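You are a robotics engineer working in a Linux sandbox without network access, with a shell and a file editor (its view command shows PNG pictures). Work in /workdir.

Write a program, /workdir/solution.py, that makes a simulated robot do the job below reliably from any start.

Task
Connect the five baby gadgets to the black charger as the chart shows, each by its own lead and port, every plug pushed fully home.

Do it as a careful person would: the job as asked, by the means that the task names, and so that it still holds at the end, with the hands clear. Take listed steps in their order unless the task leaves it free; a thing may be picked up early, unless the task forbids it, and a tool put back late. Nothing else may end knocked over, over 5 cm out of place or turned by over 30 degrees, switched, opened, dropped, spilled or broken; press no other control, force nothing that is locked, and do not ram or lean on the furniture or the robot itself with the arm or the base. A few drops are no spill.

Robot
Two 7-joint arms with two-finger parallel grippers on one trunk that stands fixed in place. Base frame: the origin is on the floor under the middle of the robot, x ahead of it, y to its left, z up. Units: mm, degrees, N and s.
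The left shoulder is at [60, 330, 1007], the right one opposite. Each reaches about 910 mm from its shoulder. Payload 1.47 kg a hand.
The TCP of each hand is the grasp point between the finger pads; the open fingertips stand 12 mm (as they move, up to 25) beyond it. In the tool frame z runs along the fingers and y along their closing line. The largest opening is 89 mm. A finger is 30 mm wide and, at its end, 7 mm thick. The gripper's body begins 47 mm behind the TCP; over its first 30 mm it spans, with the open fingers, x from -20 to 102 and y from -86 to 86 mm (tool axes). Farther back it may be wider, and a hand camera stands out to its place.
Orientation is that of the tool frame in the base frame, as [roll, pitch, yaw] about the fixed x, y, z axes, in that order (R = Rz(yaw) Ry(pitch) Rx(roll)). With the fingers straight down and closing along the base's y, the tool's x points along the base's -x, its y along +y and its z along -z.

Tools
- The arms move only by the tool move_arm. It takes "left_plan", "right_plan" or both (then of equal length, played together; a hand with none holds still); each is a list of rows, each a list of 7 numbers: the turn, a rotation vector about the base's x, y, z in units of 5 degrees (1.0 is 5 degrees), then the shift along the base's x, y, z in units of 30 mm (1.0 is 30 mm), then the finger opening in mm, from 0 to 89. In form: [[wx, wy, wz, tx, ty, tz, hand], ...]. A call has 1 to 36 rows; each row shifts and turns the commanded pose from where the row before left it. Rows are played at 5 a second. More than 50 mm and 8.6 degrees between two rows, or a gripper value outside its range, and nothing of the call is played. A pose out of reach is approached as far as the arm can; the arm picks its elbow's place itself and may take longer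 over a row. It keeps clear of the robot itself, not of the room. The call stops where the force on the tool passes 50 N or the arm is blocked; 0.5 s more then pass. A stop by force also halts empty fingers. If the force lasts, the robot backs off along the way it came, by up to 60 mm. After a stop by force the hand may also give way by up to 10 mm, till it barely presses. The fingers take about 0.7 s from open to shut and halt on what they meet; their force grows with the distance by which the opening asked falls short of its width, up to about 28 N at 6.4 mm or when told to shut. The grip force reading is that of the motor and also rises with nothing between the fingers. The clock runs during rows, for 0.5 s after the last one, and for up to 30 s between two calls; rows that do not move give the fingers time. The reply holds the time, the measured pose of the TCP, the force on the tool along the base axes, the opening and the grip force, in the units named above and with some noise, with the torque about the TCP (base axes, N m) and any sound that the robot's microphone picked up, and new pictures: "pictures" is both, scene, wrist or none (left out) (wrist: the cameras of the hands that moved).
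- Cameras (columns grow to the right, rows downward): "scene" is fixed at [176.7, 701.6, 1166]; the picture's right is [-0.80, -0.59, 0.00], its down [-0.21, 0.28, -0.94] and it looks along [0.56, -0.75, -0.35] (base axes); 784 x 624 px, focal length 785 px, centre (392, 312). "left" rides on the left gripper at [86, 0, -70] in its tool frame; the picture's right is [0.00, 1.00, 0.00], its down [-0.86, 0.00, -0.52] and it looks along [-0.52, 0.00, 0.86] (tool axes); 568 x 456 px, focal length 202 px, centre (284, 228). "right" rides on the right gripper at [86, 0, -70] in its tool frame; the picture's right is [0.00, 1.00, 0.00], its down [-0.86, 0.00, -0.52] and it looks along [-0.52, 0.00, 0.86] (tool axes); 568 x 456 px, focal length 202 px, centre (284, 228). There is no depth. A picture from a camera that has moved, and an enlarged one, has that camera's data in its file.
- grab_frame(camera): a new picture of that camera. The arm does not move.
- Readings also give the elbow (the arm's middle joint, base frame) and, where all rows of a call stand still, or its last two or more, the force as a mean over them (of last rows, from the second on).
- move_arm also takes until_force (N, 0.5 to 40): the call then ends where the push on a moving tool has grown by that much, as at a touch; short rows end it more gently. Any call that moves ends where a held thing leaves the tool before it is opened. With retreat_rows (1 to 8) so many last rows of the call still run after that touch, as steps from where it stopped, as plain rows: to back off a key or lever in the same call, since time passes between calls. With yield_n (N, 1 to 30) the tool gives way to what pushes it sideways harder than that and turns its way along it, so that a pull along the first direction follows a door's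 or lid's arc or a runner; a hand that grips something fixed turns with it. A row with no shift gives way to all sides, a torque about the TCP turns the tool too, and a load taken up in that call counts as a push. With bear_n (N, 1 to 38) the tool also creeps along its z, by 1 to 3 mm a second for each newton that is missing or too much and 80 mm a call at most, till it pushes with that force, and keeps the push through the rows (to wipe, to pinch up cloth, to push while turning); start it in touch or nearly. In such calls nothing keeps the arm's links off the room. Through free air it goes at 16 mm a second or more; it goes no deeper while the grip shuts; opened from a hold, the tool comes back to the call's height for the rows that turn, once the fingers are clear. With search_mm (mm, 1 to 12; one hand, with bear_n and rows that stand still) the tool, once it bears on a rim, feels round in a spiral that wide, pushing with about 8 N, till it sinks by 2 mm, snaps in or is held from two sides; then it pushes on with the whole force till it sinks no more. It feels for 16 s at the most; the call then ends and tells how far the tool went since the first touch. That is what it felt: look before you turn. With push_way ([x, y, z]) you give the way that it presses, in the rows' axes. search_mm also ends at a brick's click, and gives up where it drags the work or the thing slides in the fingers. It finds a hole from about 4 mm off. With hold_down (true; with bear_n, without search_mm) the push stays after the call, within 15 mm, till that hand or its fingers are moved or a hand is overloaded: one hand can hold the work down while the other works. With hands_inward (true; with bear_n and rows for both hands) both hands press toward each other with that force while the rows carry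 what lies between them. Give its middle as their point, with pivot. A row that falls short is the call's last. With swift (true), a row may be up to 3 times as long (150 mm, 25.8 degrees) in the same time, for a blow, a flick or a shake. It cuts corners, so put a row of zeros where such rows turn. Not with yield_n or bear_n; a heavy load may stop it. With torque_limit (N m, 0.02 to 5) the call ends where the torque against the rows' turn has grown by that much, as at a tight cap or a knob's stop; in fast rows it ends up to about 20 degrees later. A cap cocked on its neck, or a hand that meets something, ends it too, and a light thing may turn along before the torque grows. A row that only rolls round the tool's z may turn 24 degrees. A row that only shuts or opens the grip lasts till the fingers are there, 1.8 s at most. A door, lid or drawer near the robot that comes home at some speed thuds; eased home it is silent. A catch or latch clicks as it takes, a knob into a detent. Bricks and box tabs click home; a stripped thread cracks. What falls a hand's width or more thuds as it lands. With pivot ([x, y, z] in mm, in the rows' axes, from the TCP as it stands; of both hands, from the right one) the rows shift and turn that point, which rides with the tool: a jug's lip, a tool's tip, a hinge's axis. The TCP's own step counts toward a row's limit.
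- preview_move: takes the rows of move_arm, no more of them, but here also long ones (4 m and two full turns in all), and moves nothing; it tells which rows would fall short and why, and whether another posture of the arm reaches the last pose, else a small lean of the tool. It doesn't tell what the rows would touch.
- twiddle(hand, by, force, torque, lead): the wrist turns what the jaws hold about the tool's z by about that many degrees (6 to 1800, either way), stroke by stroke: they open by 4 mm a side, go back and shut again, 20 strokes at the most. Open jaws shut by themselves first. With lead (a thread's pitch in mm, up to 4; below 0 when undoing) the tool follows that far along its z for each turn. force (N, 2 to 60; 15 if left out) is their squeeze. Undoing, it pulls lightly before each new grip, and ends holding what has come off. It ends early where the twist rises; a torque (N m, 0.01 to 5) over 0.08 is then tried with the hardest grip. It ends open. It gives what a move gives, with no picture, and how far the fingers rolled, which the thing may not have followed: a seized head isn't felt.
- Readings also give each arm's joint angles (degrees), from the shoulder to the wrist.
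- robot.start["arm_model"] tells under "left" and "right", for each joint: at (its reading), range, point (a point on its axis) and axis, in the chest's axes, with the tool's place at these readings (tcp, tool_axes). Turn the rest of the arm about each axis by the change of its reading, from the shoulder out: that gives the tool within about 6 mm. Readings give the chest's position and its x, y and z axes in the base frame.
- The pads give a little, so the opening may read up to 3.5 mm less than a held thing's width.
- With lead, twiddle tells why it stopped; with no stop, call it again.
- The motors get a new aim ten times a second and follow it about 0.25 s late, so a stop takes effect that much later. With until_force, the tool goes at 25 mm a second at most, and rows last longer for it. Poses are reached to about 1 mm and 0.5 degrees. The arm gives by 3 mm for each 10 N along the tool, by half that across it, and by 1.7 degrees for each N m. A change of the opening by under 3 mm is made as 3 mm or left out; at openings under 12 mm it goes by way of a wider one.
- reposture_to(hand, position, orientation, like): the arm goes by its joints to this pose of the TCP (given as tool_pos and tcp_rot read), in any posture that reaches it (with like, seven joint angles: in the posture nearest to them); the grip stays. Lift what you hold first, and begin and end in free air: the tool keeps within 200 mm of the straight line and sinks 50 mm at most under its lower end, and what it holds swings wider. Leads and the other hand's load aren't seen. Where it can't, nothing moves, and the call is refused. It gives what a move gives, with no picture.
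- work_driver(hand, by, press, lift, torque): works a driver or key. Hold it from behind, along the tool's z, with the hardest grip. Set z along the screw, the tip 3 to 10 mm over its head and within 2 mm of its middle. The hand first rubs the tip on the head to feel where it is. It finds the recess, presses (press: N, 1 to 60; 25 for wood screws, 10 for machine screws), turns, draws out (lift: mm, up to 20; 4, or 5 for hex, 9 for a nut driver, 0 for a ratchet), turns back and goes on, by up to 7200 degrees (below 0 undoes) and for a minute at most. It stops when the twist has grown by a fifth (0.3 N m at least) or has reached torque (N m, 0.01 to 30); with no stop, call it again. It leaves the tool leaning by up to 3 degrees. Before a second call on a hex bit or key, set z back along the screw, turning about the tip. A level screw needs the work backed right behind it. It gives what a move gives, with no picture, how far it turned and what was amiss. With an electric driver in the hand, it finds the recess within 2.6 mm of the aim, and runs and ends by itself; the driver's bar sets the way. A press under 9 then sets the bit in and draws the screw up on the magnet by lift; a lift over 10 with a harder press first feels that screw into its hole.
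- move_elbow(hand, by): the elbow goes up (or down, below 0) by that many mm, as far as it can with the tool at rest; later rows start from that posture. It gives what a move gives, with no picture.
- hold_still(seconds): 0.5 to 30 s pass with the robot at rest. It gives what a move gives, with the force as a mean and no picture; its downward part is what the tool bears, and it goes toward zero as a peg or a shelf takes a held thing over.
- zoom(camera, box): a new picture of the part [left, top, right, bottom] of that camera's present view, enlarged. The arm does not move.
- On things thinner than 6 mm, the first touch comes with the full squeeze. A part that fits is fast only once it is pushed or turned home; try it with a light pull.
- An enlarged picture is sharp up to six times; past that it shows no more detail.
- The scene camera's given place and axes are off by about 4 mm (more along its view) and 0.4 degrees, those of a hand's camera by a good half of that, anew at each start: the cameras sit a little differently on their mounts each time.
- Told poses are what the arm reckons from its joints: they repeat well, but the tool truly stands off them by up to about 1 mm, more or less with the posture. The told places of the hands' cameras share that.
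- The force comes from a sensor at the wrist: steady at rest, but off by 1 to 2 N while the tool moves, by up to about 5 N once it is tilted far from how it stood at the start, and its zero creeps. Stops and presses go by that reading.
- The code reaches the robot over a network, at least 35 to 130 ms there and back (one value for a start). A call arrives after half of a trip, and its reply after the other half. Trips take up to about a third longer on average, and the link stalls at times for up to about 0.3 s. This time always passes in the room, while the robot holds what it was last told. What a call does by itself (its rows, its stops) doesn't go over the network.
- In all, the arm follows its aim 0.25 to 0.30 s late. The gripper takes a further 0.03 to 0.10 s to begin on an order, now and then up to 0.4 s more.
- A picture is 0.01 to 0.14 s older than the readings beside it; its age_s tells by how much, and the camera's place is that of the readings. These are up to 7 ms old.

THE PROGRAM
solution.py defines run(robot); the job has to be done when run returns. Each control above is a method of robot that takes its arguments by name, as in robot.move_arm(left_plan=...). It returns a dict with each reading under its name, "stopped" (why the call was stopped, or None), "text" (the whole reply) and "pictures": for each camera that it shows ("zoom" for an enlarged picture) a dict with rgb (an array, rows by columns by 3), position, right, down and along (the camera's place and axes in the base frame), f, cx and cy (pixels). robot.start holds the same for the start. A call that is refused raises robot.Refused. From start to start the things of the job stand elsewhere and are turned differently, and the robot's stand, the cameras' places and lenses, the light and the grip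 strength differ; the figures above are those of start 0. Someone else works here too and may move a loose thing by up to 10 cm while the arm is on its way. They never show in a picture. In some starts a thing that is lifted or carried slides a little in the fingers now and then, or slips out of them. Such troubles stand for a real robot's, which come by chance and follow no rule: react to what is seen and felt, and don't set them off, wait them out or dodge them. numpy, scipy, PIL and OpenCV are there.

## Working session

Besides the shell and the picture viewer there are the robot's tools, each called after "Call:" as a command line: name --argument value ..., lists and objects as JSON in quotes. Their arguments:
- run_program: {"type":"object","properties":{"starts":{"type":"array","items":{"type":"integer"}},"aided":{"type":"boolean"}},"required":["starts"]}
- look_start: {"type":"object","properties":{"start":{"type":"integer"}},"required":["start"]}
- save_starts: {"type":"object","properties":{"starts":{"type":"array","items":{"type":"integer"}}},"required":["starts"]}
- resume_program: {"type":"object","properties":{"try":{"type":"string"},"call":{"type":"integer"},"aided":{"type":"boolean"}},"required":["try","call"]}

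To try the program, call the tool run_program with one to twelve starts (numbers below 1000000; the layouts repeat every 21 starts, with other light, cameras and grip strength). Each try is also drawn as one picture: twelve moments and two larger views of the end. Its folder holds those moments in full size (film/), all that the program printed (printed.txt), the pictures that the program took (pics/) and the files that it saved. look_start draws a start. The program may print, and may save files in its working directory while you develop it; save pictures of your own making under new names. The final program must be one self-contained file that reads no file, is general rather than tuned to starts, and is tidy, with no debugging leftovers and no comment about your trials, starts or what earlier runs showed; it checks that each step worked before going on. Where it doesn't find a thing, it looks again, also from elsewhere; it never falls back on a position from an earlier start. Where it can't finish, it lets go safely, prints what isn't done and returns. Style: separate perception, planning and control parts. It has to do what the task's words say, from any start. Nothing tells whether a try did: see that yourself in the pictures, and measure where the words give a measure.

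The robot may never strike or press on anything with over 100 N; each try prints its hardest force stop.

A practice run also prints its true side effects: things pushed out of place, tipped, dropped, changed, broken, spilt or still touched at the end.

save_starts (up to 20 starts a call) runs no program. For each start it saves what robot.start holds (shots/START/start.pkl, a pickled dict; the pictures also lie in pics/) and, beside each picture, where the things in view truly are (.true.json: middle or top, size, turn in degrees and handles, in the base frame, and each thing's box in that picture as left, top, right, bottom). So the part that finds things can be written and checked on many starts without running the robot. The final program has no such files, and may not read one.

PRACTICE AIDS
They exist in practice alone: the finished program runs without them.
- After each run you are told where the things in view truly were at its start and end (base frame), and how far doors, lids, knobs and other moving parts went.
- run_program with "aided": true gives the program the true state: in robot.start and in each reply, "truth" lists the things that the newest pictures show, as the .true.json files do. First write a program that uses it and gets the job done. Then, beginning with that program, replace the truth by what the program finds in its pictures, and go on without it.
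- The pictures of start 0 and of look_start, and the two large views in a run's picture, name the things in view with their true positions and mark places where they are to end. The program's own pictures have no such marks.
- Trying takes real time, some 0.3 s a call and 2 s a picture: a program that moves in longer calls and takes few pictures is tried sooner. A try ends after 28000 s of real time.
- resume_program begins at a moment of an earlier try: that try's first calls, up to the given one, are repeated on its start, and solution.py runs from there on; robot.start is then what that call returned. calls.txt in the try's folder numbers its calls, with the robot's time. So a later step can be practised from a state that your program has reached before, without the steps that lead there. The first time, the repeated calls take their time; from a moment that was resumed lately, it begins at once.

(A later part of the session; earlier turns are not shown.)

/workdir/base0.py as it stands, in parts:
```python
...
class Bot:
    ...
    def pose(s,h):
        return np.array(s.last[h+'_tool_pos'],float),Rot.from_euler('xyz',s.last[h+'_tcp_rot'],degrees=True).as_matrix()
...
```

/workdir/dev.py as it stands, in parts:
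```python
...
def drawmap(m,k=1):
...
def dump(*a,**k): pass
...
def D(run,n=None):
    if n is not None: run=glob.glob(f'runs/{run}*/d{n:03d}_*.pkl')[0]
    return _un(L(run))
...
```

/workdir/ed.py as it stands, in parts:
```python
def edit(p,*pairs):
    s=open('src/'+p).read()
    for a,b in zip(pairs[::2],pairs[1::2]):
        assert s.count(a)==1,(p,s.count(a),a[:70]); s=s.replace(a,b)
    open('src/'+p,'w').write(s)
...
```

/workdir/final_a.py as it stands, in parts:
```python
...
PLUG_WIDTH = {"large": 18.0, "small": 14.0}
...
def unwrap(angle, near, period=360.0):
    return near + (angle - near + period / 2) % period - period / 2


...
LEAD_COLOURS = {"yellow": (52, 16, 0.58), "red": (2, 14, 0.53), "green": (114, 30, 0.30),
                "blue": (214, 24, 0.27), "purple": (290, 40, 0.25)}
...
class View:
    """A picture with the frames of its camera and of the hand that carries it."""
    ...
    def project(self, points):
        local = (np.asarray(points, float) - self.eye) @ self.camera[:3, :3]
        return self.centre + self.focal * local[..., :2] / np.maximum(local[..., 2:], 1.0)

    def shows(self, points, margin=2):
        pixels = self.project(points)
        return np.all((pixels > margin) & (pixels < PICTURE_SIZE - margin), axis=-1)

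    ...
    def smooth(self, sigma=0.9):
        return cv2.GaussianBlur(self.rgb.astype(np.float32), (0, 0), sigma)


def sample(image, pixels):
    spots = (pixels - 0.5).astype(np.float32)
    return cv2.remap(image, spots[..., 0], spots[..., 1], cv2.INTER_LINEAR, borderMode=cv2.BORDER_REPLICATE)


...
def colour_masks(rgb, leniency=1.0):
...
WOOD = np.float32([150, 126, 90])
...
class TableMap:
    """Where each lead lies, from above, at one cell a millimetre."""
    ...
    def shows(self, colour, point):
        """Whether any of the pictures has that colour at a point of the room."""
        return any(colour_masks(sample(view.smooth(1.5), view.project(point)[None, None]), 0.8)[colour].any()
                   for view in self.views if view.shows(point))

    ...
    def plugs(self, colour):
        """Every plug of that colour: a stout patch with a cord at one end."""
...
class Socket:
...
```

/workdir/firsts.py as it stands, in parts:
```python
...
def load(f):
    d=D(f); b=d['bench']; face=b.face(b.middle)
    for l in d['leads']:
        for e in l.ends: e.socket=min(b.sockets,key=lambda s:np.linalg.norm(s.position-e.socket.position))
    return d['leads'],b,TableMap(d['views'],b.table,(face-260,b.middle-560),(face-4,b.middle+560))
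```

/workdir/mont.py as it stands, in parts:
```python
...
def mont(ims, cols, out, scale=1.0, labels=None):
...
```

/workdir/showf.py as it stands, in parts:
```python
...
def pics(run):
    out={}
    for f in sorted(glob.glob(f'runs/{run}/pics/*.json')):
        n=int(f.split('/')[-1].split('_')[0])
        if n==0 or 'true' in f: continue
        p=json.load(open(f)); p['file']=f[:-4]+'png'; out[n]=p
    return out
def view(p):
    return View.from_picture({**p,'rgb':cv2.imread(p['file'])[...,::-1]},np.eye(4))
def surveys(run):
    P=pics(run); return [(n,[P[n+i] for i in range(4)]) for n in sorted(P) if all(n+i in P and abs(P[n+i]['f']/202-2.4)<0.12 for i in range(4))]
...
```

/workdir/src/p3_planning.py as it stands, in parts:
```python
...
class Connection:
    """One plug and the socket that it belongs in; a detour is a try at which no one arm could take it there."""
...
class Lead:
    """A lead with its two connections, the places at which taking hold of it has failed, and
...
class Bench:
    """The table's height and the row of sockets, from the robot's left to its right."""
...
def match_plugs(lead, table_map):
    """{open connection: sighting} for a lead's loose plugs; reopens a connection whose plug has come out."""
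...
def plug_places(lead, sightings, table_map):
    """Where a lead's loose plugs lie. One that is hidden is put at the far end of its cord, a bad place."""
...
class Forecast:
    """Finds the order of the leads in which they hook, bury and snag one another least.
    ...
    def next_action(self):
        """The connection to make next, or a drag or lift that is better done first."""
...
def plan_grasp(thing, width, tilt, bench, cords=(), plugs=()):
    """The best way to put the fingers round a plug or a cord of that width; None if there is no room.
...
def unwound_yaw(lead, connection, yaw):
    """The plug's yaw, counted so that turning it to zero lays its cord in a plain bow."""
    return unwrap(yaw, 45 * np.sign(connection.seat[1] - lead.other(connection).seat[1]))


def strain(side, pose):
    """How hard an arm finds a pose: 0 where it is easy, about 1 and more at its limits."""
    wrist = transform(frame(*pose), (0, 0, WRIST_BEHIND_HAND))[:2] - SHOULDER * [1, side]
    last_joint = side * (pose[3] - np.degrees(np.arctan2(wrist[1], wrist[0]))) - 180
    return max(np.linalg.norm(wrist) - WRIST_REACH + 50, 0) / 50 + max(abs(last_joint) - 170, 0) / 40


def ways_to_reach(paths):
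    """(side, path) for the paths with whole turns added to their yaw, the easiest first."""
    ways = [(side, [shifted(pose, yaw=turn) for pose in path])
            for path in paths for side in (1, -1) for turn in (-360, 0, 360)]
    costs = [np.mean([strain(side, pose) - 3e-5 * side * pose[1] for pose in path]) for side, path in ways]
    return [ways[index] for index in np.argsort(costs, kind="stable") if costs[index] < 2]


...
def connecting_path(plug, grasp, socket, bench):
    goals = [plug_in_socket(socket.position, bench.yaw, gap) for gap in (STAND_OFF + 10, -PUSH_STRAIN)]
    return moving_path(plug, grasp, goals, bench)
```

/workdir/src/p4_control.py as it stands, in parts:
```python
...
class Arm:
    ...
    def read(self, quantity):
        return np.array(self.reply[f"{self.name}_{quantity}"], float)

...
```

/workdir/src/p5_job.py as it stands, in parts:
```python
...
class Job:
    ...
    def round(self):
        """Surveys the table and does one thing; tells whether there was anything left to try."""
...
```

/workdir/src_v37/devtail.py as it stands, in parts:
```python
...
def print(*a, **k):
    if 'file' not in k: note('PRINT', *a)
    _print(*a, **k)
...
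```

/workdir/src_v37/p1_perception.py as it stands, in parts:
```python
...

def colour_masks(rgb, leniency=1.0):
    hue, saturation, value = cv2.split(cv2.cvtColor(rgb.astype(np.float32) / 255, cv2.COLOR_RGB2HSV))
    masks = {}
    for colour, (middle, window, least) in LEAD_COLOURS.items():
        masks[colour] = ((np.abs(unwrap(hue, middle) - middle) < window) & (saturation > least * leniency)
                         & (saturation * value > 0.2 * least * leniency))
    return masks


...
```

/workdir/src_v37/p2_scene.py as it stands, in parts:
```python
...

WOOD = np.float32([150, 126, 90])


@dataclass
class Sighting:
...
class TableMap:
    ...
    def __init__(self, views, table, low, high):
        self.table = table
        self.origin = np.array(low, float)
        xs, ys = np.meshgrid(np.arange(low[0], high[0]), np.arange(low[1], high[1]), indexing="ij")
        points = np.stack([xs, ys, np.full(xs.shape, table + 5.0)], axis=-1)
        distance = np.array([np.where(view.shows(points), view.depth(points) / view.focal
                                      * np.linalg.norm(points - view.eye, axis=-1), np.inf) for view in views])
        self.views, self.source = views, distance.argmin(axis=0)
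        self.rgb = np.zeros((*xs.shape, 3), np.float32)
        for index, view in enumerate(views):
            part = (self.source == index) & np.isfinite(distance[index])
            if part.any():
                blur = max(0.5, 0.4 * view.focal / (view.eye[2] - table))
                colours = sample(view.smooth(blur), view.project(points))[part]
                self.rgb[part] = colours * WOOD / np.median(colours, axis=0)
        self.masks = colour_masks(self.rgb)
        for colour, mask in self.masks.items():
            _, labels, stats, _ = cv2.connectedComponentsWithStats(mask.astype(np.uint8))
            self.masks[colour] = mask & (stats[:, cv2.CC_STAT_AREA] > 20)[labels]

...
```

```bash
cd /workdir && cat > y1.py <<'E'
src=open('showf.py').read().split("if __name__")[0]; exec(src)
import os
def all_surveys(most=3):
    for r in sorted(os.listdir('runs')):
        fs=sorted(glob.glob(f'runs/{r}/d*_survey.pkl'))
        if fs:
            for f in fs[:most]:
                try:
                    d=D(f); b=d['bench']; yield r,f,d['views'],b.table,b.face(b.middle),b.middle
                except Exception as e: pass
        elif r.startswith('034'):
            P=pics(r)
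            for n,ps in surveys(r)[:most]:
                vs=[view(p) for p in ps]; hx=np.mean([v.hand[0,3] for v in vs])
                yield r,n,vs,740,(688 if hx<665 else 738),np.mean([v.hand[1,3] for v in vs])
if __name__=='__main__':
    rows=[]; woods=[]
    for r,f,vs,table,face,mid in all_surveys():
        m=TableMap(vs,table,(face-260,mid-560),(face-4,mid+560))
        xs,ys=np.meshgrid(np.arange(face-260,face-4),np.arange(mid-560,mid+560),indexing='ij')
        pts=np.stack([xs,ys,np.full(xs.shape,table+5.)],-1)[:m.rgb.shape[0],:m.rgb.shape[1]]
        raw=np.zeros_like(m.rgb); med={}
        for i,v in enumerate(vs):
            part=(m.source==i)[:pts.shape[0],:pts.shape[1]]&v.shows(pts)
            c=sample(v.smooth(0.8),v.project(pts)); raw[:pts.shape[0],:pts.shape[1]][part]=c[part]
            if part.any(): med[i]=np.median(c[part],axis=0); woods.append((r,i,med[i],(c[part].max(1)>248).mean()))
        for c in LEAD_COLOURS:
            for s in m.plugs(c):
                u,w=(s.pose[:2]-m.origin).round().astype(int)
                if 3<u<m.rgb.shape[0]-30:
                    i=m.source[u,w]
                    rows.append((r,c,np.median(raw[u-3:u+4,w-3:w+4].reshape(-1,3),axis=0),med[i]))
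    pickle.dump((rows,woods),open('/tmp/cols.pkl','wb')); print(len(rows),len(woods))
E
time python y1.py && python - <<'E'
exec(open('/workdir/dev.py').read())
rows,woods=pickle.load(open('/tmp/cols.pkl','rb'))
def hsv(a): return cv2.cvtColor(np.float32(a)[None]/255,cv2.COLOR_RGB2HSV)[0]
q=[0,0.5,5,50,95,99.5,100]
W=np.array([w[2] for w in woods]); H=hsv(W)
print('wood hue',np.percentile(H[:,0],q),'sat',np.percentile(H[:,1],q),'val',np.percentile(H[:,2],q))
cl=np.array([w[3] for w in woods]); print('clipped',np.percentile(cl,[50,80,90,95,99,100]))
seen=set()
for w in sorted(woods,key=lambda w:-w[3]):
    if w[0] not in seen and len(seen)<12: seen.add(w[0]); print(w)
for c,(mid,_,_) in LEAD_COLOURS.items():
    R=np.array([r[2] for r in rows if r[1]==c]); M=np.array([r[3] for r in rows if r[1]==c])
    for n,a in (('raw ',R),('norm',R*WOOD/M)):
        h=hsv(a); print(c,n,len(a),'hue',np.percentile(unwrap(h[:,0],mid),q).round(),'sat',np.percentile(h[:,1],q))
E
```

```text
3135 1320
wood hue [30.02 31.69 33.79 39.73 46.12 57.02 59.67] sat [0.07 0.15 0.22 0.35 0.44 0.47 0.5 ] val [0.43 0.44 0.52 0.67 0.82 0.99 1.  ]
clipped [0.   0.   0.   0.01 0.32 0.82]
('034_start1011', 1, array([254.12, 253.98, 232.57], dtype=float32), np.float64(0.8200223333495169))
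('029_start228', 1, array([253.69, 225.65, 166.68], dtype=float32), np.float64(0.63553379862996))
('028_start228', 1, array([253.34, 221.71, 164.09], dtype=float32), np.float64(0.5887860173892401))
('029_start291', 1, array([233.75, 198.7 , 135.22], dtype=float32), np.float64(0.21913758649733284))
('021_start73', 3, array([229.93, 192.53, 135.8 ], dtype=float32), np.float64(0.1668178039749112))
('029_start241', 1, array([223.6 , 205.69, 160.41], dtype=float32), np.float64(0.08480950024740228))
('028_start245', 3, array([231.54, 206.51, 145.16], dtype=float32), np.float64(0.0327928301300316))
('034_start1015', 0, array([205.32, 183.76, 129.91], dtype=float32), np.float64(0.02334106646359821))
('029_start271', 0, array([201.93, 180.76, 129.65], dtype=float32), np.float64(0.022538573922959056))
('033_start364', 0, array([205.02, 175.35, 122.28], dtype=float32), np.float64(0.02062002528535052))
('028_start290', 0, array([195.26, 173.96, 129.  ], dtype=float32), np.float64(0.01906069188400257))
('030_start217', 0, array([203.81, 169.93, 123.98], dtype=float32), np.float64(0.01679386278718499))
yellow raw  568 hue [42. 44. 46. 51. 56. 60. 60.] sat [0.44 0.55 0.64 0.78 0.84 0.87 0.87]
yellow norm 568 hue [40. 41. 45. 47. 51. 59. 60.] sat [0.53 0.62 0.7  0.79 0.84 0.86 0.87]
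red raw  627 hue [ 1.  2.  3.  5.  6.  8. 10.] sat [0.49 0.57 0.64 0.73 0.79 0.81 0.82]
red norm 627 hue [ 3.  4.  4.  5.  7.  9. 11.] sat [0.59 0.64 0.7  0.75 0.8  0.82 0.82]
green raw  649 hue [100. 105. 109. 119. 130. 134. 143.] sat [0.3  0.38 0.42 0.52 0.58 0.61 0.64]
green norm 649 hue [ 89.  99. 107. 114. 119. 122. 124.] sat [0.35 0.38 0.44 0.51 0.57 0.59 0.6 ]
blue raw  642 hue [208. 210. 211. 217. 222. 223. 224.] sat [0.37 0.4  0.45 0.57 0.68 0.72 0.72]
blue norm 642 hue [195. 199. 208. 217. 223. 224. 225.] sat [0.28 0.29 0.4  0.53 0.66 0.7  0.71]
purple raw  649 hue [266. 268. 271. 281. 292. 297. 298.] sat [0.4  0.41 0.43 0.5  0.56 0.58 0.58]
purple norm 649 hue [276. 277. 279. 287. 307. 319. 319.] sat [0.34 0.38 0.41 0.49 0.54 0.56 0.57]
real	2m1.723s
user	2m1.399s
sys	0m5.628s
```

```bash
cd /workdir && cat ed.py && python - <<'E'
from ed import *
edit('src/p2_scene.py',
'''WOOD = np.float32([150, 126, 90])
''','''WOOD = np.float32([150, 126, 90])
# These stand out from the wood only once the light's hue is taken out; glare would falsify the others in that.
WARM_COLOURS = ("yellow", "red")
''',
'''        self.rgb = np.zeros((*xs.shape, 3), np.float32)
''','''        self.rgb, balanced = np.zeros((2, *xs.shape, 3), np.float32)
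''',
'''                self.rgb[part] = colours * WOOD / np.median(colours, axis=0)
        self.masks = colour_masks(self.rgb)
        for colour, mask in self.masks.items():
''','''                ground = np.median(colours, axis=0)
                self.rgb[part], balanced[part] = colours * WOOD.mean() / ground.mean(), colours * WOOD / ground
        self.masks, warm_masks = colour_masks(self.rgb), colour_masks(balanced)
        for colour in LEAD_COLOURS:
            mask = (warm_masks if colour in WARM_COLOURS else self.masks)[colour]
''')
E
cat > y2.py <<'E'
exec(open('y1.py').read().split("if __name__=='__main__':\n    rows")[0])
OLD={}
for _f in sorted(glob.glob('src_v37/p[0-2]*.py')): exec(compile(open(_f).read(),_f,'exec'),OLD)
def burn(v,k,h):
    return View(np.clip(v.rgb*k+h,0,255).astype(np.uint8),v.camera,v.hand,v.focal,v.centre)
part=int(sys.argv[1]); tot={}
for i,(r,f,vs,table,face,mid) in enumerate(all_surveys(1)):
    if i%2!=part: continue
    base=None
    for name in ('plain','bright','glare'):
        w=[]
        for v in vs:
            g=np.median(v.rgb[...,1])
            w.append(v if name=='plain' else burn(v,max(270/g,1),0) if name=='bright' else burn(v,max(225/g,1),max(min(45,270-g),0)))
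        for cls,T in (('old',OLD['TableMap']),('new',TableMap)):
            m=T(w,table,(face-260,mid-560),(face-4,mid+560))
            for c in LEAD_COLOURS:
                n=len(m.plugs(c)); t=tot.setdefault((name,cls),{}).setdefault(c,[0,0]); t[0]+=max(2-n,0); t[1]+=max(n-2,0)
                if name=='plain' and n!=2: print(r,cls,c,n)
for k,v in tot.items(): print(k,v)
E
(python y2.py 0 > /tmp/y0.txt &  python y2.py 1 > /tmp/y1.txt; wait); cat /tmp/y0.txt /tmp/y1.txt
```

```text
def edit(p,*pairs):
    s=open('src/'+p).read()
    for a,b in zip(pairs[::2],pairs[1::2]):
        assert s.count(a)==1,(p,s.count(a),a[:70]); s=s.replace(a,b)
    open('src/'+p,'w').write(s)
def between(p,a,b,new):
    s=open('src/'+p).read(); i=s.index(a); j=s.index(b,i) if b else len(s)
    open('src/'+p,'w').write(s[:i]+new+s[j:])
032_start217 old red 1
032_start217 new red 1
033_start353 old blue 1
033_start353 new blue 1
034_start1011 old purple 1
034_start1011 new purple 1
('plain', 'old') {'yellow': [0, 0], 'red': [1, 0], 'green': [0, 0], 'blue': [1, 0], 'purple': [1, 0]}
('plain', 'new') {'yellow': [0, 0], 'red': [1, 0], 'green': [0, 0], 'blue': [1, 0], 'purple': [1, 0]}
('bright', 'old') {'yellow': [2, 0], 'red': [1, 0], 'green': [26, 0], 'blue': [53, 0], 'purple': [69, 0]}
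('bright', 'new') {'yellow': [2, 0], 'red': [1, 0], 'green': [26, 0], 'blue': [53, 0], 'purple': [69, 0]}
('glare', 'old') {'yellow': [3, 0], 'red': [1, 0], 'green': [68, 0], 'blue': [98, 0], 'purple': [112, 0]}
('glare', 'new') {'yellow': [3, 0], 'red': [1, 0], 'green': [68, 0], 'blue': [98, 0], 'purple': [112, 0]}
031_start295 old red 1
031_start295 new red 1
('plain', 'old') {'yellow': [0, 0], 'red': [1, 0], 'green': [0, 0], 'blue': [0, 0], 'purple': [0, 0]}
('plain', 'new') {'yellow': [0, 0], 'red': [1, 0], 'green': [0, 0], 'blue': [0, 0], 'purple': [0, 0]}
('bright', 'old') {'yellow': [2, 0], 'red': [1, 0], 'green': [22, 0], 'blue': [54, 0], 'purple': [71, 0]}
('bright', 'new') {'yellow': [2, 0], 'red': [1, 0], 'green': [22, 0], 'blue': [54, 0], 'purple': [71, 0]}
('glare', 'old') {'yellow': [4, 0], 'red': [2, 0], 'green': [65, 0], 'blue': [91, 0], 'purple': [109, 0]}
('glare', 'new') {'yellow': [4, 0], 'red': [2, 0], 'green': [65, 0], 'blue': [91, 0], 'purple': [109, 0]}Traceback (most recent call last):
  File "<stdin>", line 2, in <module>
  File "/workdir/ed.py", line 2, in edit
    s=open('src/'+p).read()
      ~~~~^^^^^^^^^^
FileNotFoundError: [Errno 2] No such file or directory: 'src/src/p2_scene.py'
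```

```bash
cd /workdir && python - <<'E'
from ed import *
edit('p2_scene.py',
'''WOOD = np.float32([150, 126, 90])
''','''WOOD = np.float32([150, 126, 90])
# These stand out from the wood only once the light's hue is taken out; under glare that would falsify the others.
WARM_COLOURS = ("yellow", "red")
''',
'''        self.rgb = np.zeros((*xs.shape, 3), np.float32)
''','''        self.rgb, balanced = np.zeros((2, *xs.shape, 3), np.float32)
''',
'''                self.rgb[part] = colours * WOOD / np.median(colours, axis=0)
        self.masks = colour_masks(self.rgb)
        for colour, mask in self.masks.items():
''','''                ground = np.median(colours, axis=0)
                self.rgb[part], balanced[part] = colours * WOOD.mean() / ground.mean(), colours * WOOD / ground
        self.masks, warm_masks = colour_masks(self.rgb), colour_masks(balanced)
        for colour in LEAD_COLOURS:
            mask = (warm_masks if colour in WARM_COLOURS else self.masks)[colour]
''')
E
sed -i "s/for cls,T in (('old',OLD\['TableMap'\]),('new',TableMap)):/for cls,T in (('new',TableMap),):/" y2.py
(python y2.py 0 > /tmp/y0.txt &  python y2.py 1 > /tmp/y1.txt; wait); cat /tmp/y0.txt /tmp/y1.txt
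python - <<'E'
import os; os.chdir('/workdir')
exec(open('y1.py').read().split("if __name__=='__main__':\n    rows")[0])
run='034_start1011'; ims=[]
for i,(n,ps) in enumerate(surveys(run)[:9]):
    m=TableMap([view(p) for p in ps],740,(688-260,-560),(684,560))
    print(i,*[f"{c[0]}{s.pose[[0,1,3]].round().astype(int).tolist()}{s.breadth:.0f}" for c in LEAD_COLOURS for s in m.plugs(c)])
    if i in (0,2,5,8): ims+=drawmap(m)
mont(ims,2,'v/a.png',0.72,['']*len(ims))
E
```

```text
032_start217 new red 1
034_start1011 new purple 1
('plain', 'new') {'yellow': [0, 0], 'red': [1, 0], 'green': [0, 0], 'blue': [0, 0], 'purple': [1, 0]}
('bright', 'new') {'yellow': [2, 0], 'red': [1, 0], 'green': [14, 0], 'blue': [8, 0], 'purple': [9, 0]}
('glare', 'new') {'yellow': [3, 0], 'red': [1, 0], 'green': [37, 0], 'blue': [19, 0], 'purple': [53, 0]}
031_start295 new red 1
('plain', 'new') {'yellow': [0, 0], 'red': [1, 0], 'green': [0, 0], 'blue': [0, 0], 'purple': [0, 0]}
('bright', 'new') {'yellow': [2, 0], 'red': [1, 0], 'green': [12, 0], 'blue': [4, 0], 'purple': [11, 0]}
('glare', 'new') {'yellow': [4, 0], 'red': [2, 0], 'green': [39, 0], 'blue': [17, 0], 'purple': [55, 0]}
0 y[604, 360, 97]16 y[642, 63, -81]20 r[604, -305, -95]14 r[634, -20, 76]18 g[556, 208, 94]18 g[584, -213, -86]14 b[593, -136, -93]18 b[633, 285, 78]15 p[528, -418, -92]14
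1 y[604, 360, 97]15 y[643, 62, -82]19 r[605, -305, -96]14 r[634, -20, 72]19 g[556, 208, 93]18 g[586, -213, -87]14 b[501, 54, 47]16 p[529, -418, -92]14
2 y[605, 360, 96]15 y[643, 62, -82]19 r[605, -306, -96]14 r[634, -20, 72]19 g[567, -349, -92]14 g[587, 67, 87]18 b[523, 474, 88]14 p[529, -418, -91]13
3 y[605, 358, 93]16 y[644, 60, -80]20 r[605, -306, -94]15 r[634, -14, 82]18 g[567, -349, -92]14 g[587, 66, 89]19 p[529, -418, -91]14 p[534, 19, 89]17
4 y[605, 358, 95]17 y[643, 61, -81]20 r[605, -306, -93]15 r[634, -14, 81]19 g[567, -349, -92]14 g[587, 66, 89]19 b[566, 73, 102]19 p[529, -418, -91]14 p[534, 20, 87]17
5 y[580, 325, 70]15 y[678, 82, 91]11 r[604, -305, -95]15 r[634, -15, 82]19 g[567, -349, -92]14 g[587, 65, 87]19 p[528, -418, -90]13 p[534, 18, 87]17
6 y[677, 83, 92]14 r[604, -305, -95]15 r[634, -15, 82]19 g[567, -349, -92]14 g[587, 66, 89]18 p[528, -418, -90]13 p[534, 19, 89]17
7 y[678, 194, 99]13 y[678, 81, 93]11 r[605, -306, -93]15 r[634, -15, 82]19 g[567, -349, -92]14 g[587, 65, 88]19 b[565, 68, -101]20 p[514, -132, -90]13
8 y[678, 81, 92]13 y[678, 194, 97]13 r[632, 25, 37]17 r[677, -134, 79]13 g[567, -349, -92]14 g[587, 65, 87]19 b[565, 67, -103]20 p[514, -132, -91]13
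```

View /workdir/v/a.png

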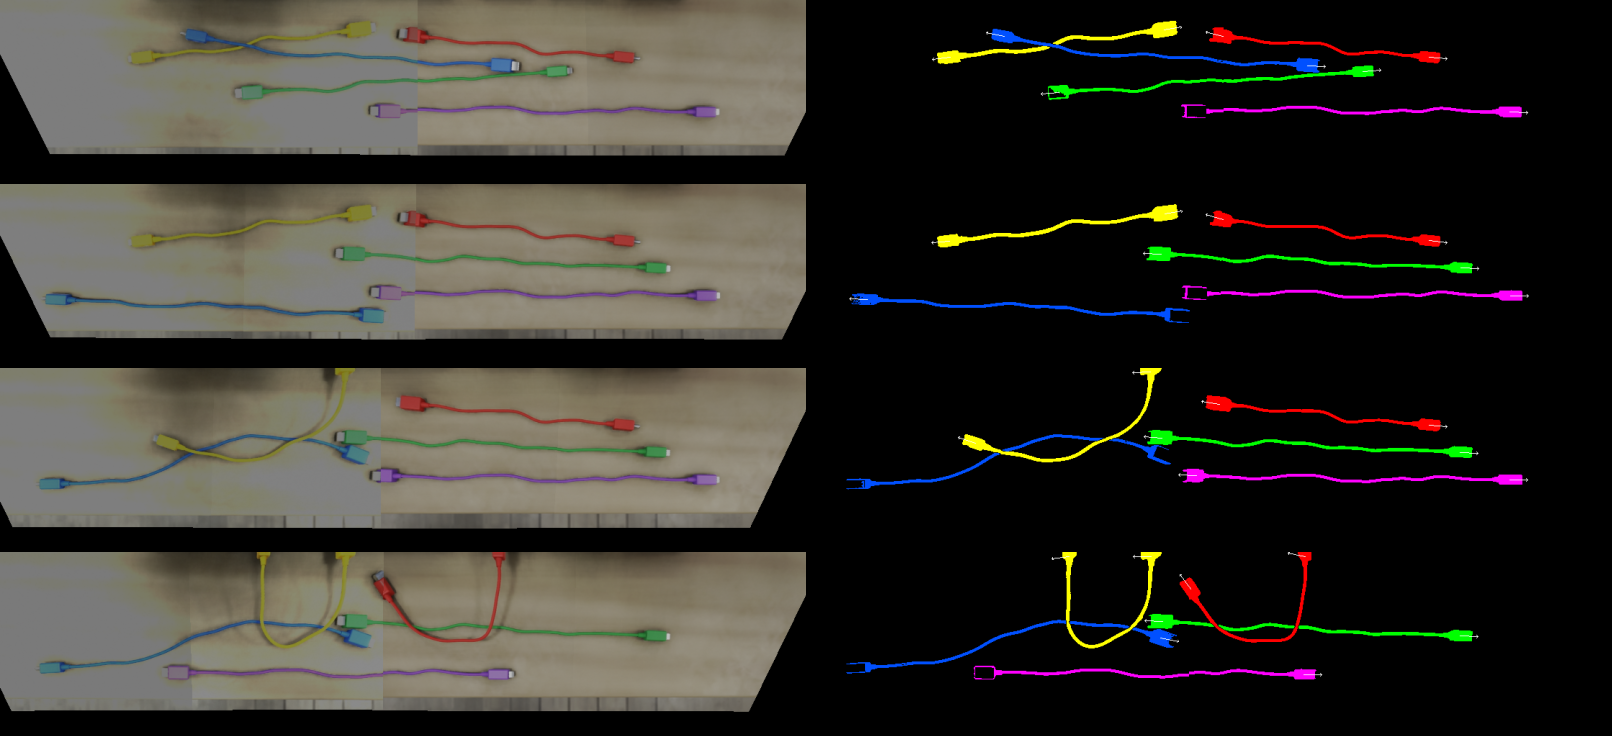

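```bash
cd /workdir && python - <<'E'
exec(open('y1.py').read().split("if __name__=='__main__':\n    rows")[0])
run='034_start1011'
S=surveys(run)
def hsv(a): return cv2.cvtColor(np.float32(a)[None,None]/255,cv2.COLOR_RGB2HSV)[0,0]
for i,name,pt in ((0,'p',(528,24)),(0,'g',(556,208)),(0,'b',(633,285)),(2,'b',(501,42)),(2,'b',(523,478)),(5,'b',(523,488)),(5,'b',(563,65)),(8,'p',(515,312)),(0,'y',(604,360)),(0,'y',(642,63))):
    for p in S[i][1][:2]:
        v=view(p); P=np.array([*pt,752.])
        if v.shows(P):
            u=v.project(P).astype(int); a=v.rgb[u[1]-3:u[1]+4,u[0]-3:u[0]+4].reshape(-1,3)
            print(i,name,np.median(a,axis=0),a.std(0),hsv(np.median(a,axis=0)))
a=view(S[0][1][1]).rgb.reshape(-1,3)
for c in range(3): print(np.bincount(a[:,c],minlength=256)[236:])
E
```

```text
0 p [255. 212. 255.] [1.12 2.   1.16] [300.     0.17   1.  ]
0 g [177. 255. 207.] [2.42 1.14 1.99] [143.08   0.31   1.  ]
0 b [ 91. 167. 255.] [2.19 2.24 1.38] [212.2    0.64   1.  ]
2 b [142. 245. 255.] [1.83 1.77 1.08] [185.31   0.44   1.  ]
2 b [141. 234. 255.] [1.74 1.71 1.3 ] [191.05   0.45   1.  ]
5 b [137. 238. 255.] [1.98 2.19 0.83] [188.64   0.46   1.  ]
5 b [146. 250. 255.] [1.91 2.03 1.09] [182.75   0.43   1.  ]
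8 p [255. 230. 255.] [1.19 2.28 1.3 ] [300.    0.1   1. ]
0 y [255. 255. 107.] [0.93 0.83 1.94] [60.    0.58  1.  ]
0 y [254. 254. 103.] [1.4  1.43 2.2 ] [60.    0.59  1.  ]
[   637    739    741    798    825    837    888    944   1009   1189   1258   1406   1530   1881   3216   6607  13888  24969  35829 120643]
[  1626   1619   1631   1580   1588   1589   1620   1552   1550   1520   1478   1455   1470   1779   2917   6060  12748  22748  32760 107053]
[ 1875  1775  1579  1608  1616  1597  1499  1522  1548  1518  1546  1538  1638  1917  2558  4232  7398 12503 16909 54574]
```

```bash
cd /workdir && python - <<'E'
from ed import *
edit('p2_scene.py',
'''                self.rgb[part], balanced[part] = colours * WOOD.mean() / ground.mean(), colours * WOOD / ground
''','''                self.rgb[part] = unburnt(colours) * WOOD.mean() / ground.mean()
                balanced[part] = colours * WOOD / ground
''')
edit('p1_perception.py',
'''def colour_masks(rgb, leniency=1.0):
''','''def unburnt(rgb):
    """The colours, with a guess at how much brighter they truly are where the camera has cut them off."""
    return rgb + 90 * np.clip((rgb - 248) / 6, 0, 1)


def colour_masks(rgb, leniency=1.0):
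''')
E
(python y2.py 0 > /tmp/y0.txt &  python y2.py 1 > /tmp/y1.txt; wait); cat /tmp/y0.txt /tmp/y1.txt
cat > y3.py <<'E'
exec(open('y1.py').read().split("if __name__=='__main__':\n    rows")[0])
run='034_start1011'; ims=[]
for i,(n,ps) in enumerate(surveys(run)[:9]):
    m=TableMap([view(p) for p in ps],740,(688-260,-560),(684,560))
    print(i,*[f"{c[0]}{s.pose[[0,1,3]].round().astype(int).tolist()}{s.breadth:.0f}" for c in LEAD_COLOURS for s in m.plugs(c)])
    if i in (0,2,5,8): ims+=drawmap(m)
mont(ims,2,'v/a.png',0.72,['']*len(ims))
E
python y3.py
```

```text
032_start217 new red 1
('plain', 'new') {'yellow': [0, 0], 'red': [1, 0], 'green': [0, 0], 'blue': [0, 0], 'purple': [0, 0]}
('bright', 'new') {'yellow': [2, 0], 'red': [1, 0], 'green': [0, 0], 'blue': [0, 0], 'purple': [0, 0]}
('glare', 'new') {'yellow': [3, 0], 'red': [1, 0], 'green': [0, 0], 'blue': [0, 0], 'purple': [0, 0]}
031_start295 new red 1
('plain', 'new') {'yellow': [0, 0], 'red': [1, 0], 'green': [0, 0], 'blue': [0, 0], 'purple': [0, 0]}
('bright', 'new') {'yellow': [2, 0], 'red': [1, 0], 'green': [0, 0], 'blue': [1, 0], 'purple': [0, 0]}
('glare', 'new') {'yellow': [4, 0], 'red': [2, 0], 'green': [0, 0], 'blue': [1, 0], 'purple': [0, 0]}
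0 y[604, 360, 97]16 y[642, 63, -81]20 r[604, -305, -95]14 r[634, -20, 76]18 g[555, 208, 94]18 g[584, -213, -86]14 b[593, -136, -93]18 b[633, 285, 78]15 p[528, -418, -92]14 p[529, 18, 90]18
1 y[604, 360, 97]15 y[643, 62, -82]19 r[605, -305, -96]14 r[634, -20, 72]19 g[556, 208, 93]18 g[586, -213, -87]14 b[501, 45, -96]19 b[523, 477, 89]14 p[529, -418, -92]14 p[532, 18, 86]17
2 y[605, 360, 96]15 y[643, 62, -82]19 r[605, -306, -96]14 r[634, -20, 72]19 g[567, -349, -92]14 g[587, 67, 87]18 b[501, 46, -95]19 b[523, 477, 89]14 p[529, -418, -91]13 p[532, 18, 87]18
3 y[605, 358, 93]16 y[644, 60, -80]20 r[605, -306, -94]15 r[634, -14, 82]18 g[567, -349, -92]14 g[587, 65, 88]19 b[502, 51, -109]17 b[523, 476, 88]14 p[529, -418, -91]14 p[534, 19, 89]17
4 y[605, 358, 95]17 y[643, 61, -81]20 r[605, -306, -93]15 r[634, -14, 81]19 g[567, -349, -92]14 g[587, 66, 90]19 b[523, 480, 92]13 b[564, 68, -108]20 p[529, -418, -91]14 p[534, 20, 87]17
5 y[580, 325, 70]15 y[678, 82, 91]11 r[604, -305, -95]15 r[634, -15, 82]19 g[567, -349, -92]14 g[587, 64, 91]19 b[523, 485, 91]13 b[565, 71, -102]20 p[528, -418, -90]13 p[534, 18, 87]17
6 y[677, 83, 92]14 r[604, -305, -95]15 r[634, -15, 82]19 g[567, -349, -92]14 g[587, 66, 90]19 b[522, 485, 95]14 b[564, 67, -106]20 p[528, -418, -90]13 p[534, 19, 89]17
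7 y[678, 194, 99]13 y[678, 81, 93]11 r[605, -306, -93]15 r[634, -15, 82]19 g[567, -349, -92]14 g[587, 65, 90]19 b[523, 485, 93]14 b[564, 64, -106]20 p[514, -132, -90]13 p[516, 311, 89]17
8 y[678, 81, 92]13 y[678, 194, 97]13 r[632, 25, 37]17 r[677, -134, 79]13 g[567, -349, -92]14 g[587, 64, 88]19 b[523, 485, 94]14 b[564, 64, -105]20 p[514, -132, -91]13 p[516, 310, 89]18
```

```bash
cd /workdir && grep -v "dump\|adv\|held\|fits\|touch" runs/033_start346/log.txt | sed -n 18,50p | cut -c1-260; head -c 900 runs/033_start346/states.txt; ls runs | tr '\n' ' '
```

```text
[53 78s]   reposture left [   2.2    4.6    9.   103.5    0.5   76.8 -168.8] 78.0
[58 80s] survey ly[639, 33, -81]19 sy[602, 326, 98]15 lb[596, -176, -93]18 sb[621, 246, 84]14 lg[572, 185, 87]17 sg[548, -237, -92]14 lr[642, -66, 85]18 sr[619, -360, -93]15 lp[584, 25, 87]18 sp[540, -414, -97]14
[58 80s] order [5.9] y:l2.1/s2.1 b:l0.8/s0.7 r:l0.3/s0.8 g:l4.4/s2.2 p:l0.5/s1.5 b>y
[58 80s]   options Lb2.79 Lg3.47 Dg4.71 Lp5.58
[58 80s] pick Hoist blue both [ 621.4  245.6  595.7 -176.2] [524.1 396.  524.1 -26.9] 0 0.24
[67 103s]   took 14.0
[75 112s]   took 18.0
[91 141s] == checkpoint
[96 144s] survey ly[639, 33, -82]19 sy[603, 326, 99]15 lb[524, -25, -81]17 sb[525, 397, 91]13 lg[572, 185, 85]17 sg[549, -237, -93]14 lr[644, -66, 85]19 sr[621, -360, -93]15 lp[584, 25, 86]18 sp[542, -415, -95]14
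[96 144s] order [2.1] y:l0.1/s0.1 r:l0.3/s0.8 g:l3.0/s1.2 p:l0.5/s1.5 b:l0.0/s0.0
[96 144s]   options Dy1.85 Lg2.13 Dg1.98
[97 144s] pick Drag yellow left [608.3 229.5] [-45  40] [610.8 235.  764.8 272.4   0.    0. ]
[104 162s]   took 3.6
[112 172s] == checkpoint
[117 176s] survey ly[620, 78, -70]18 sy[556, 366, 96]14 lb[524, -25, -82]17 sb[525, 397, 90]13 lg[572, 185, 88]18 sg[549, -237, -93]14 lr[644, -66, 84]19 sr[621, -360, -93]15 lp[584, 25, 86]18 sp[542, -415, -96]14
[117 176s] order [1.3] r:l0.3/s0.8 g:l1.1/s0.4 p:l0.6/s1.5 y:l0.1/s0.4 b:l0.0/s0.0
[117 176s]   options
[119 183s] pick large red plug left 0.0  tilt 7.0
[136 212s]   socket 1 [-0.  -0.3  0.3] 0.89
[138 215s]   aim 59.34 [-0.2  0.2 -0.1  0.1  0.3 -0.1]
[138 215s]   @ before push
[149 224s]   push True  67.4/17/3,3* e67.5/4/2,1 18.8
[152 228s] == checkpoint
[157 230s] survey ly[620, 78, -69]18 sy[557, 366, 96]14 lb[523, -25, -80]17 sb[525, 397, 91]13 lg[572, 185, 86]18 sg[549, -237, -93]13 sr[579, -226, -74]14 lp[584, 25, 83]18 sp[541, -415, -95]14
[157 230s] order [2.] r:s1.0 g:l1.1/s0.4 p:l0.5/s1.5 y:l0.1/s0.4 b:l0.0/s0.0 r>p
[157 230s]   options
[158 230s] pick small red plug right 0.0  tilt 12.0
[175 263s]   socket 1 [-0.  -0.3  0.5] 0.93
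[177 266s]   aim 55.68 [-0.6  0.9 -0.7  0.1  0.1 -0.1]
[177 266s]   @ before push
[190 276s]   push True  66.6/15/-1,2* 66.7/20/-3,4* e66.7/1/0,0 14.0
[193 280s] == checkpoint
[198 282s] survey ly[620, 78, -69]18 sy[556, 366, 96]14 lb[523, -25, -85]17 sb[524, 397, 91]14 lg[572, 185, 85]17 sg[548, -237, -92]14 lp[583, 25, 85]18 sp[541, -415, -96]14
51 {'corr': {1: [[0.9999988031835059, 0.0015468145930141713, 3.156216943192659e-05, 1.1812446792982103], [-0.0015467665688962114, 0.9999977251584411, -0.0014687379358334217, -1.3785953599166674], [-3.3833962905452536e-05, 0.0014686873587151153, 0.9999989209057702, -3.3680454331537155], [0.0, 0.0, 0.0, 1.0]], -1: [[0.9999951303294513, -0.0031207634011376794, 1.2376505135113947e-05, 0.15456106294969227], [0.003120707431928681, 0.9999899551574656, 0.003217261147978872, -0.1055823827578777], [-2.2416691657583394e-05, -0.0032172068575254563, 0.9999948245253711, 3.079637218438192], [0.0, 0.0, 0.0, 1.0]]}, 'table': 740.1100419940747, 'sockets': [([689.8225412076077, 320.2224119670261, 777.5701499887862], 'round'), ([689.8840745323304, 204.25738068021687, 777.4996620578698], 'flat'), ([690.804349162391, 106.23014153639687, 777.075982103381], 'port'), ([690.7199415671951, 68.09546465628398, 776.7003_start0 004_start0 005_start0 006_start0 007_start0 008_start0 009_start13 009_start14 009_start18 009_start2 009_start4 009_start5 009_start7 009_start8 010_start0 010_start4 011_start0 012_start0 012_start12 012_start13 012_start19 012_start4 012_start5 013_start13 014_start0 014_start12 014_start13 014_start19 014_start4 014_start5 015_start1 015_start10 015_start11 015_start13 015_start15 015_start16 015_start17 015_start20 015_start3 015_start5 015_start6 015_start9 016_start20 017_start17 018_start44 018_start46 018_start47 018_start49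 018_start50 018_start52 018_start55 018_start56 018_start58 018_start59 018_start60 018_start62 019_start58 020_start58 020_start60 021_start63 021_start64 021_start66 021_start68 021_start71 021_start73 021_start76 021_start77 021_start79 021_start81 021_start82 021_start83 028_start204 028_start217 028_start218 028_start225 028_start228 028_start245 028_start250 028_start262 028_start265 028_start268 028_start290 028_start76 029_start204 029_start217 029_start222 029_start228 029_start233 029_start241 029_start262 029_start271 029_start281 029_start291 029_start295 029_start299 030_start204 030_start217 030_start233 030_start281 030_start295 030_start299 030_start336 030_start339 030_start340 030_start342 030_start345 030_start347 031_start295 032_start217 033_start346 033_start348 033_start349 033_start350 033_start352 033_start353 033_start354 033_start355 033_start356 033_start358 033_start364 033_start368 034_start1008 034_start1009 034_start1010 034_start1011 034_start1012 034_start1013 034_start1014 034_start1015 034_start1016 034_start1017 034_start1018 034_start1019 
```

```bash
cd /workdir && cat > y4.py <<'E'
import re,glob,numpy as np,pickle
np.set_printoptions(suppress=True,linewidth=200,precision=0)
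R=[]
for r in sorted(glob.glob('runs/0[123]*')):
    if r<'runs/018': continue
    try: log=open(r+'/log.txt').read().splitlines(); states=[eval(l.split(' ',1)[1]) for l in open(r+'/states.txt')]
    except Exception: continue
    blocks=re.split(r'\n[^\n]*== checkpoint','\n'.join(log))[1:]
    def sv(b):
        m=re.search(r'\] survey (.*)',b)
        return None if not m else {k:np.array(eval(v),float) for k,v in re.findall(r'(\w\w)(\[[^\]]*\])',m.group(1))}
    for i in range(min(len(blocks),len(states))-1):
        a,b=sv(blocks[i]),sv(blocks[i+1]); m=re.search(r'pick (large|small) (\w+) plug (\w+) (\S+)',blocks[i])
        if a is None or b is None or not m: continue
        size,c=m.group(1),m.group(2); k=size[0]+c[0]; o=('s' if size=='large' else 'l')+c[0]
        l0=[l for l in states[i]['leads'] if l[0]==c][0]; l1=[l for l in states[i+1]['leads'] if l[0]==c][0]
        if any(e[2] for e in l0[2]) or not any(e[2] for e in l1[2]) or o not in a or k not in a: continue
        sock=np.array(states[i+1]['sockets'][[e[1] for e in l1[2] if e[0]==size][0]][0][:2])
        def rel(p): return np.array([sock[0]-p[0],p[1]-sock[1],p[2]])
        R.append((r[5:],k,max(l1[1],np.linalg.norm(a[k][:2]-a[o][:2])),rel(a[k]),rel(a[o]),rel(b[o]) if o in b else None))
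pickle.dump(R,open('/tmp/first.pkl','wb'))
print(len(R))
rows=[]
for r,k,L,h,o,n in R:
    tether=np.sqrt((L-57)**2-116**2); d=np.hypot(o[0]-130,o[1]); s=np.sign(o[1]-h[1])
    rows.append((tether-d,r,k,L,h[0],h[1]*s,o[0],o[1]*s,*( (n[0],n[1]*s) if n is not None else (np.nan,np.nan))))
rows.sort(key=lambda x:-x[0])
print('slack run plug L | held depth,y | loose depth,y | after depth,y')
for x in rows:
    if x[0]>45 or not x[8]<180: print(f'{x[0]:4.0f} {x[1]:14s} {x[2]} {x[3]:3.0f} | {x[4]:4.0f} {x[5]:4.0f} | {x[6]:4.0f} {x[7]:4.0f} | {x[8]:4.0f} {x[9]:4.0f}')
E
python y4.py
```

```text
345
slack run plug L | held depth,y | loose depth,y | after depth,y
 144 030_start345   lb 424 |  109 -224 |   86  199 |   68  280
  59 030_start339   sr 292 |   83 -166 |   54  125 |   54  167
  57 021_start66    sr 291 |   83 -164 |   54  125 |   53  168
  50 029_start217   sy 297 |   86 -152 |   59  143 |   55  188
  50 030_start217   sy 296 |   85 -152 |   59  143 |   53  187
  49 033_start364   sy 293 |   86 -151 |   60  140 |   56  183
  48 028_start217   sy 295 |   86 -151 |   59  143 |   53  187
  47 018_start49    sy 293 |   86 -150 |   59  142 |   55  184
  46 030_start299   lp 444 |  150 -121 |  180  320 |  180  344
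  22 021_start64    lg 427 |  183 -102 |  184  324 |  184  333
   3 029_start217   sp 442 |  128   -6 |  160  364 |  186  353
  -8 029_start204   sg 423 |  166  -45 |  189  349 |  193  331
 -40 028_start290   ly 291 |   60  -49 |   89  240 |  nan  nan
 -40 018_start55    ly 293 |  120  -46 |  186  239 |  nan  nan
 -78 021_start83    sp 442 |  142    2 |  182  442 |  180  358
 -78 018_start62    sp 443 |  142    2 |  182  443 |  182  358
 -85 021_start63    sp 443 |  174    9 |  182  451 |  183  357
 -86 030_start336   sp 443 |  173    8 |  180  451 |  183  356
 -88 021_start81    sp 444 |  171   12 |  177  456 |  181  358
 -89 028_start228   sp 446 |  170   12 |  176  458 |  180  359
-139 028_start218   ly 295 |  175   50 |  174  345 |  181  204
-154 033_start348   lg 429 |  184   79 |  184  504 |  182  339
-171 029_start233   lg 428 |  184   97 |  183  520 |  190  337
-171 029_start241   lg 427 |  188   93 |  184  520 |  184  338
-180 028_start290   lg 423 |  181  104 |  174  526 |  185  335
```

```bash
cd /workdir && cat > y5.py <<'E'
src=open('showf.py').read().split("if __name__")[0]; exec(src)
import copy
def note(*a): print('   ',*[round(x,2) if isinstance(x,float) else x for x in a])
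np.set_printoptions(precision=1,suppress=True)
run='034_start1013'; S=surveys(run)
st=eval(open('runs/030_start299/states.txt').readline().split(' ',1)[1])
def state(i):
    b=Bench(st['table'],[Socket(np.array(p),k) for p,k in st['sockets']])
    m=TableMap([view(p) for p in S[i][1]],b.table,(b.face(b.middle)-260,b.middle-560),(b.face(b.middle)-4,b.middle+560))
    L=dict(yellow=293,red=292,green=424,blue=424,purple=443)
    leads=[Lead(c,tuple(Connection(c,z,b.sockets[k]) for z,k,h in ends),L[c]) for c,n,ends in st['leads']]
    for l in leads:
        for e in l.ends: e.home=e.snapped=m.shows(l.colour,e.seat)
    return b,m,leads
if __name__=='__main__':
  for i in eval(sys.argv[1]):
    b,m,leads=state(i)
    for l in leads: l.moves=int(l.colour in ('red','green') and i>3)
    s={e:x for l in leads for e,x in match_plugs(l,m).items()}
    pl={e:p for l in leads for e,p in plug_places(l,s,m).items()}
    print(i,*[f"{c.size[0]}{c.colour[0]}{x.pose[[0, 1, 3]].round().astype(int).tolist()}" for c,x in s.items()])
    F=Forecast(leads,pl,m,b); a=F.next_action(); print('  ->',a if isinstance(a,Connection) else (type(a).__name__,a.lead.colour,*list(vars(a).values())[1:]))
    if i in (13,):
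        l=[l for l in leads if l.colour=='red'][0]
        for f in (F.best_lift,F.best_drag):
            a,v=f(l); print('  ',v,list(vars(a).values())[1:])
        for e in l.ends:
            plug=np.array([*s[e].pose[:3],unwound_yaw(l,e,s[e].pose[3]),0,0]); g=plan_grasp(plug,PLUG_WIDTH[e.size],12,b)
            print(e,e.seat,plug,[(sd,p[1][3].round(),[round(strain(sd,q),1) for q in p]) for sd,p in ways_to_reach([connecting_path(plug,g,e.socket,b)])])
E
python y5.py "[0,1,2,3,4,8,12,13]"
```

```text
0 ly[645, 33, -55] sy[551, 309, 105] lb[578, -58, -96] sb[614, 362, 86] lg[596, 261, 85] lr[640, -16, 68] sr[581, -304, -96] lp[525, 123, 87] sp[509, -315, -93]
    order [9.9] b:l3.1/s2.5 g:l1.5 y:l3.1/s4.3 r:l2.7/s2.8 p:l0.2/s0.1 g>y b>y b>g
      options Lb7.54 Lr8.52 Dr8.97 Lp10.14
  -> ('Lift', 'blue', array([[614. , 362.4],
       [577.7, -57.5]]), array([[ 559.6,   64.4],
       [ 537.5, -356.5]]), np.int64(-3))
1 ly[646, 35, -77] sy[552, 307, 105] lb[576, -59, -96] sb[613, 360, 85] lg[597, 259, 88] lr[640, -17, 67] sr[581, -304, -96] lp[526, 122, 87] sp[509, -315, -94]
    order [11.1] g:l2.4 y:l3.6/s4.8 b:l2.3/s2.3 r:l2.7/s2.8 p:l0.2/s0.1 g>y b>y g>b b>g
      options Lr9.67 Dr10.18 Lp11.35
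  -> ('Lift', 'red', array([[ 640.2,  -16.6],
       [ 580.9, -304.3]]), array([[517. , 462.3],
       [517. , 165.7]]), np.int64(0))
2 ly[646, 36, -78] sy[552, 307, 106] lb[576, -59, -97] sb[613, 360, 85] lg[597, 259, 87] lr[510, 463, 90] sr[511, 164, -92] lp[532, 119, 99] sp[509, -315, -91]
    order [8.7] g:l2.4 y:l3.6/s4.8 b:l2.3/s2.3 p:l0.2/s0.1 r:l0.5/s0.3 g>y b>y g>b b>g
      options Lp8.94
  -> large green plug
3 ly[646, 35, -78] sy[552, 307, 106] lb[566, 27, -80] lg[597, 259, 87] lr[510, 463, 90] sr[511, 164, -92] lp[532, 119, 98] sp[509, -315, -91]
    order [5.2] g:l0.1 b:l1.5 y:l3.2/s4.6 p:l0.2/s0.1 r:l0.5/s0.3 g>y b>y
      options Db4.94
  -> ('Drag', 'blue', array([548.4, 193. ]), array([  0, 160]))
4 ly[646, 36, -79] sy[552, 307, 105] lb[566, 27, -80] lg[611, -10, 82] lr[511, 463, 92] sr[511, 164, -90] lp[532, 118, 98] sp[508, -315, -92]
    order [3.] b:l0.2 y:l2.0/s1.9 g:l0.6 p:l0.2/s0.1 r:l0.5/s0.3 b>y
      options
  -> large blue plug
8 lg[611, -10, 81] lr[510, 464, 90] sr[511, 164, -91] lp[532, 119, 98] sp[509, -315, -91]
    order [0.4] g:l0.0 p:l0.2/s0.1 r:l0.5/s0.4
      options Lp0.69
  -> large green plug
12 lr[511, 463, 91] sr[511, 164, -91] lp[527, 61, 87]
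    order [0.4] p:l0.0 r:l0.5/s0.4
      options
  -> large purple plug
13 lr[510, 463, 90] sr[511, 164, -91]
    order [0.4] r:l0.5/s0.4
      options Lr0.60
  -> small red plug
   0.6040590366930368 [array([[510.4, 463.3],
       [511.4, 164.1]]), array([[ 517.2,  144. ],
       [ 517.2, -156. ]]), np.int64(0)]
   0.956440194173661 [array([507.4, 384. ]), array([ 0, 40])]
large red plug [677.5  42.2 776.3] [510.4 463.3 745.9  90.    0.    0. ] [(1, np.float64(90.0), [0.0, 0.0, 0.0, 0.0, 0.0, 0.0]), (1, np.float64(450.0), [np.float64(2.3), np.float64(2.3), np.float64(2.3), np.float64(1.0), np.float64(1.0), np.float64(0.9)])]
small red plug [677.1 -84.6 776.4] [511.4 164.1 745.9 -90.5   0.    0. ] [(-1, np.float64(-91.0), [np.float64(1.0), np.float64(1.0), np.float64(1.0), 0.0, 0.0, 0.0]), (1, np.float64(269.0), [0.0, 0.0, 0.0, np.float64(1.2), np.float64(1.2), np.float64(2.0)]), (1, np.float64(-91.0), [np.float64(2.2), np.float64(2.2), np.float64(2.2), 0.0, 0.0, np.float64(0.9)])]
```

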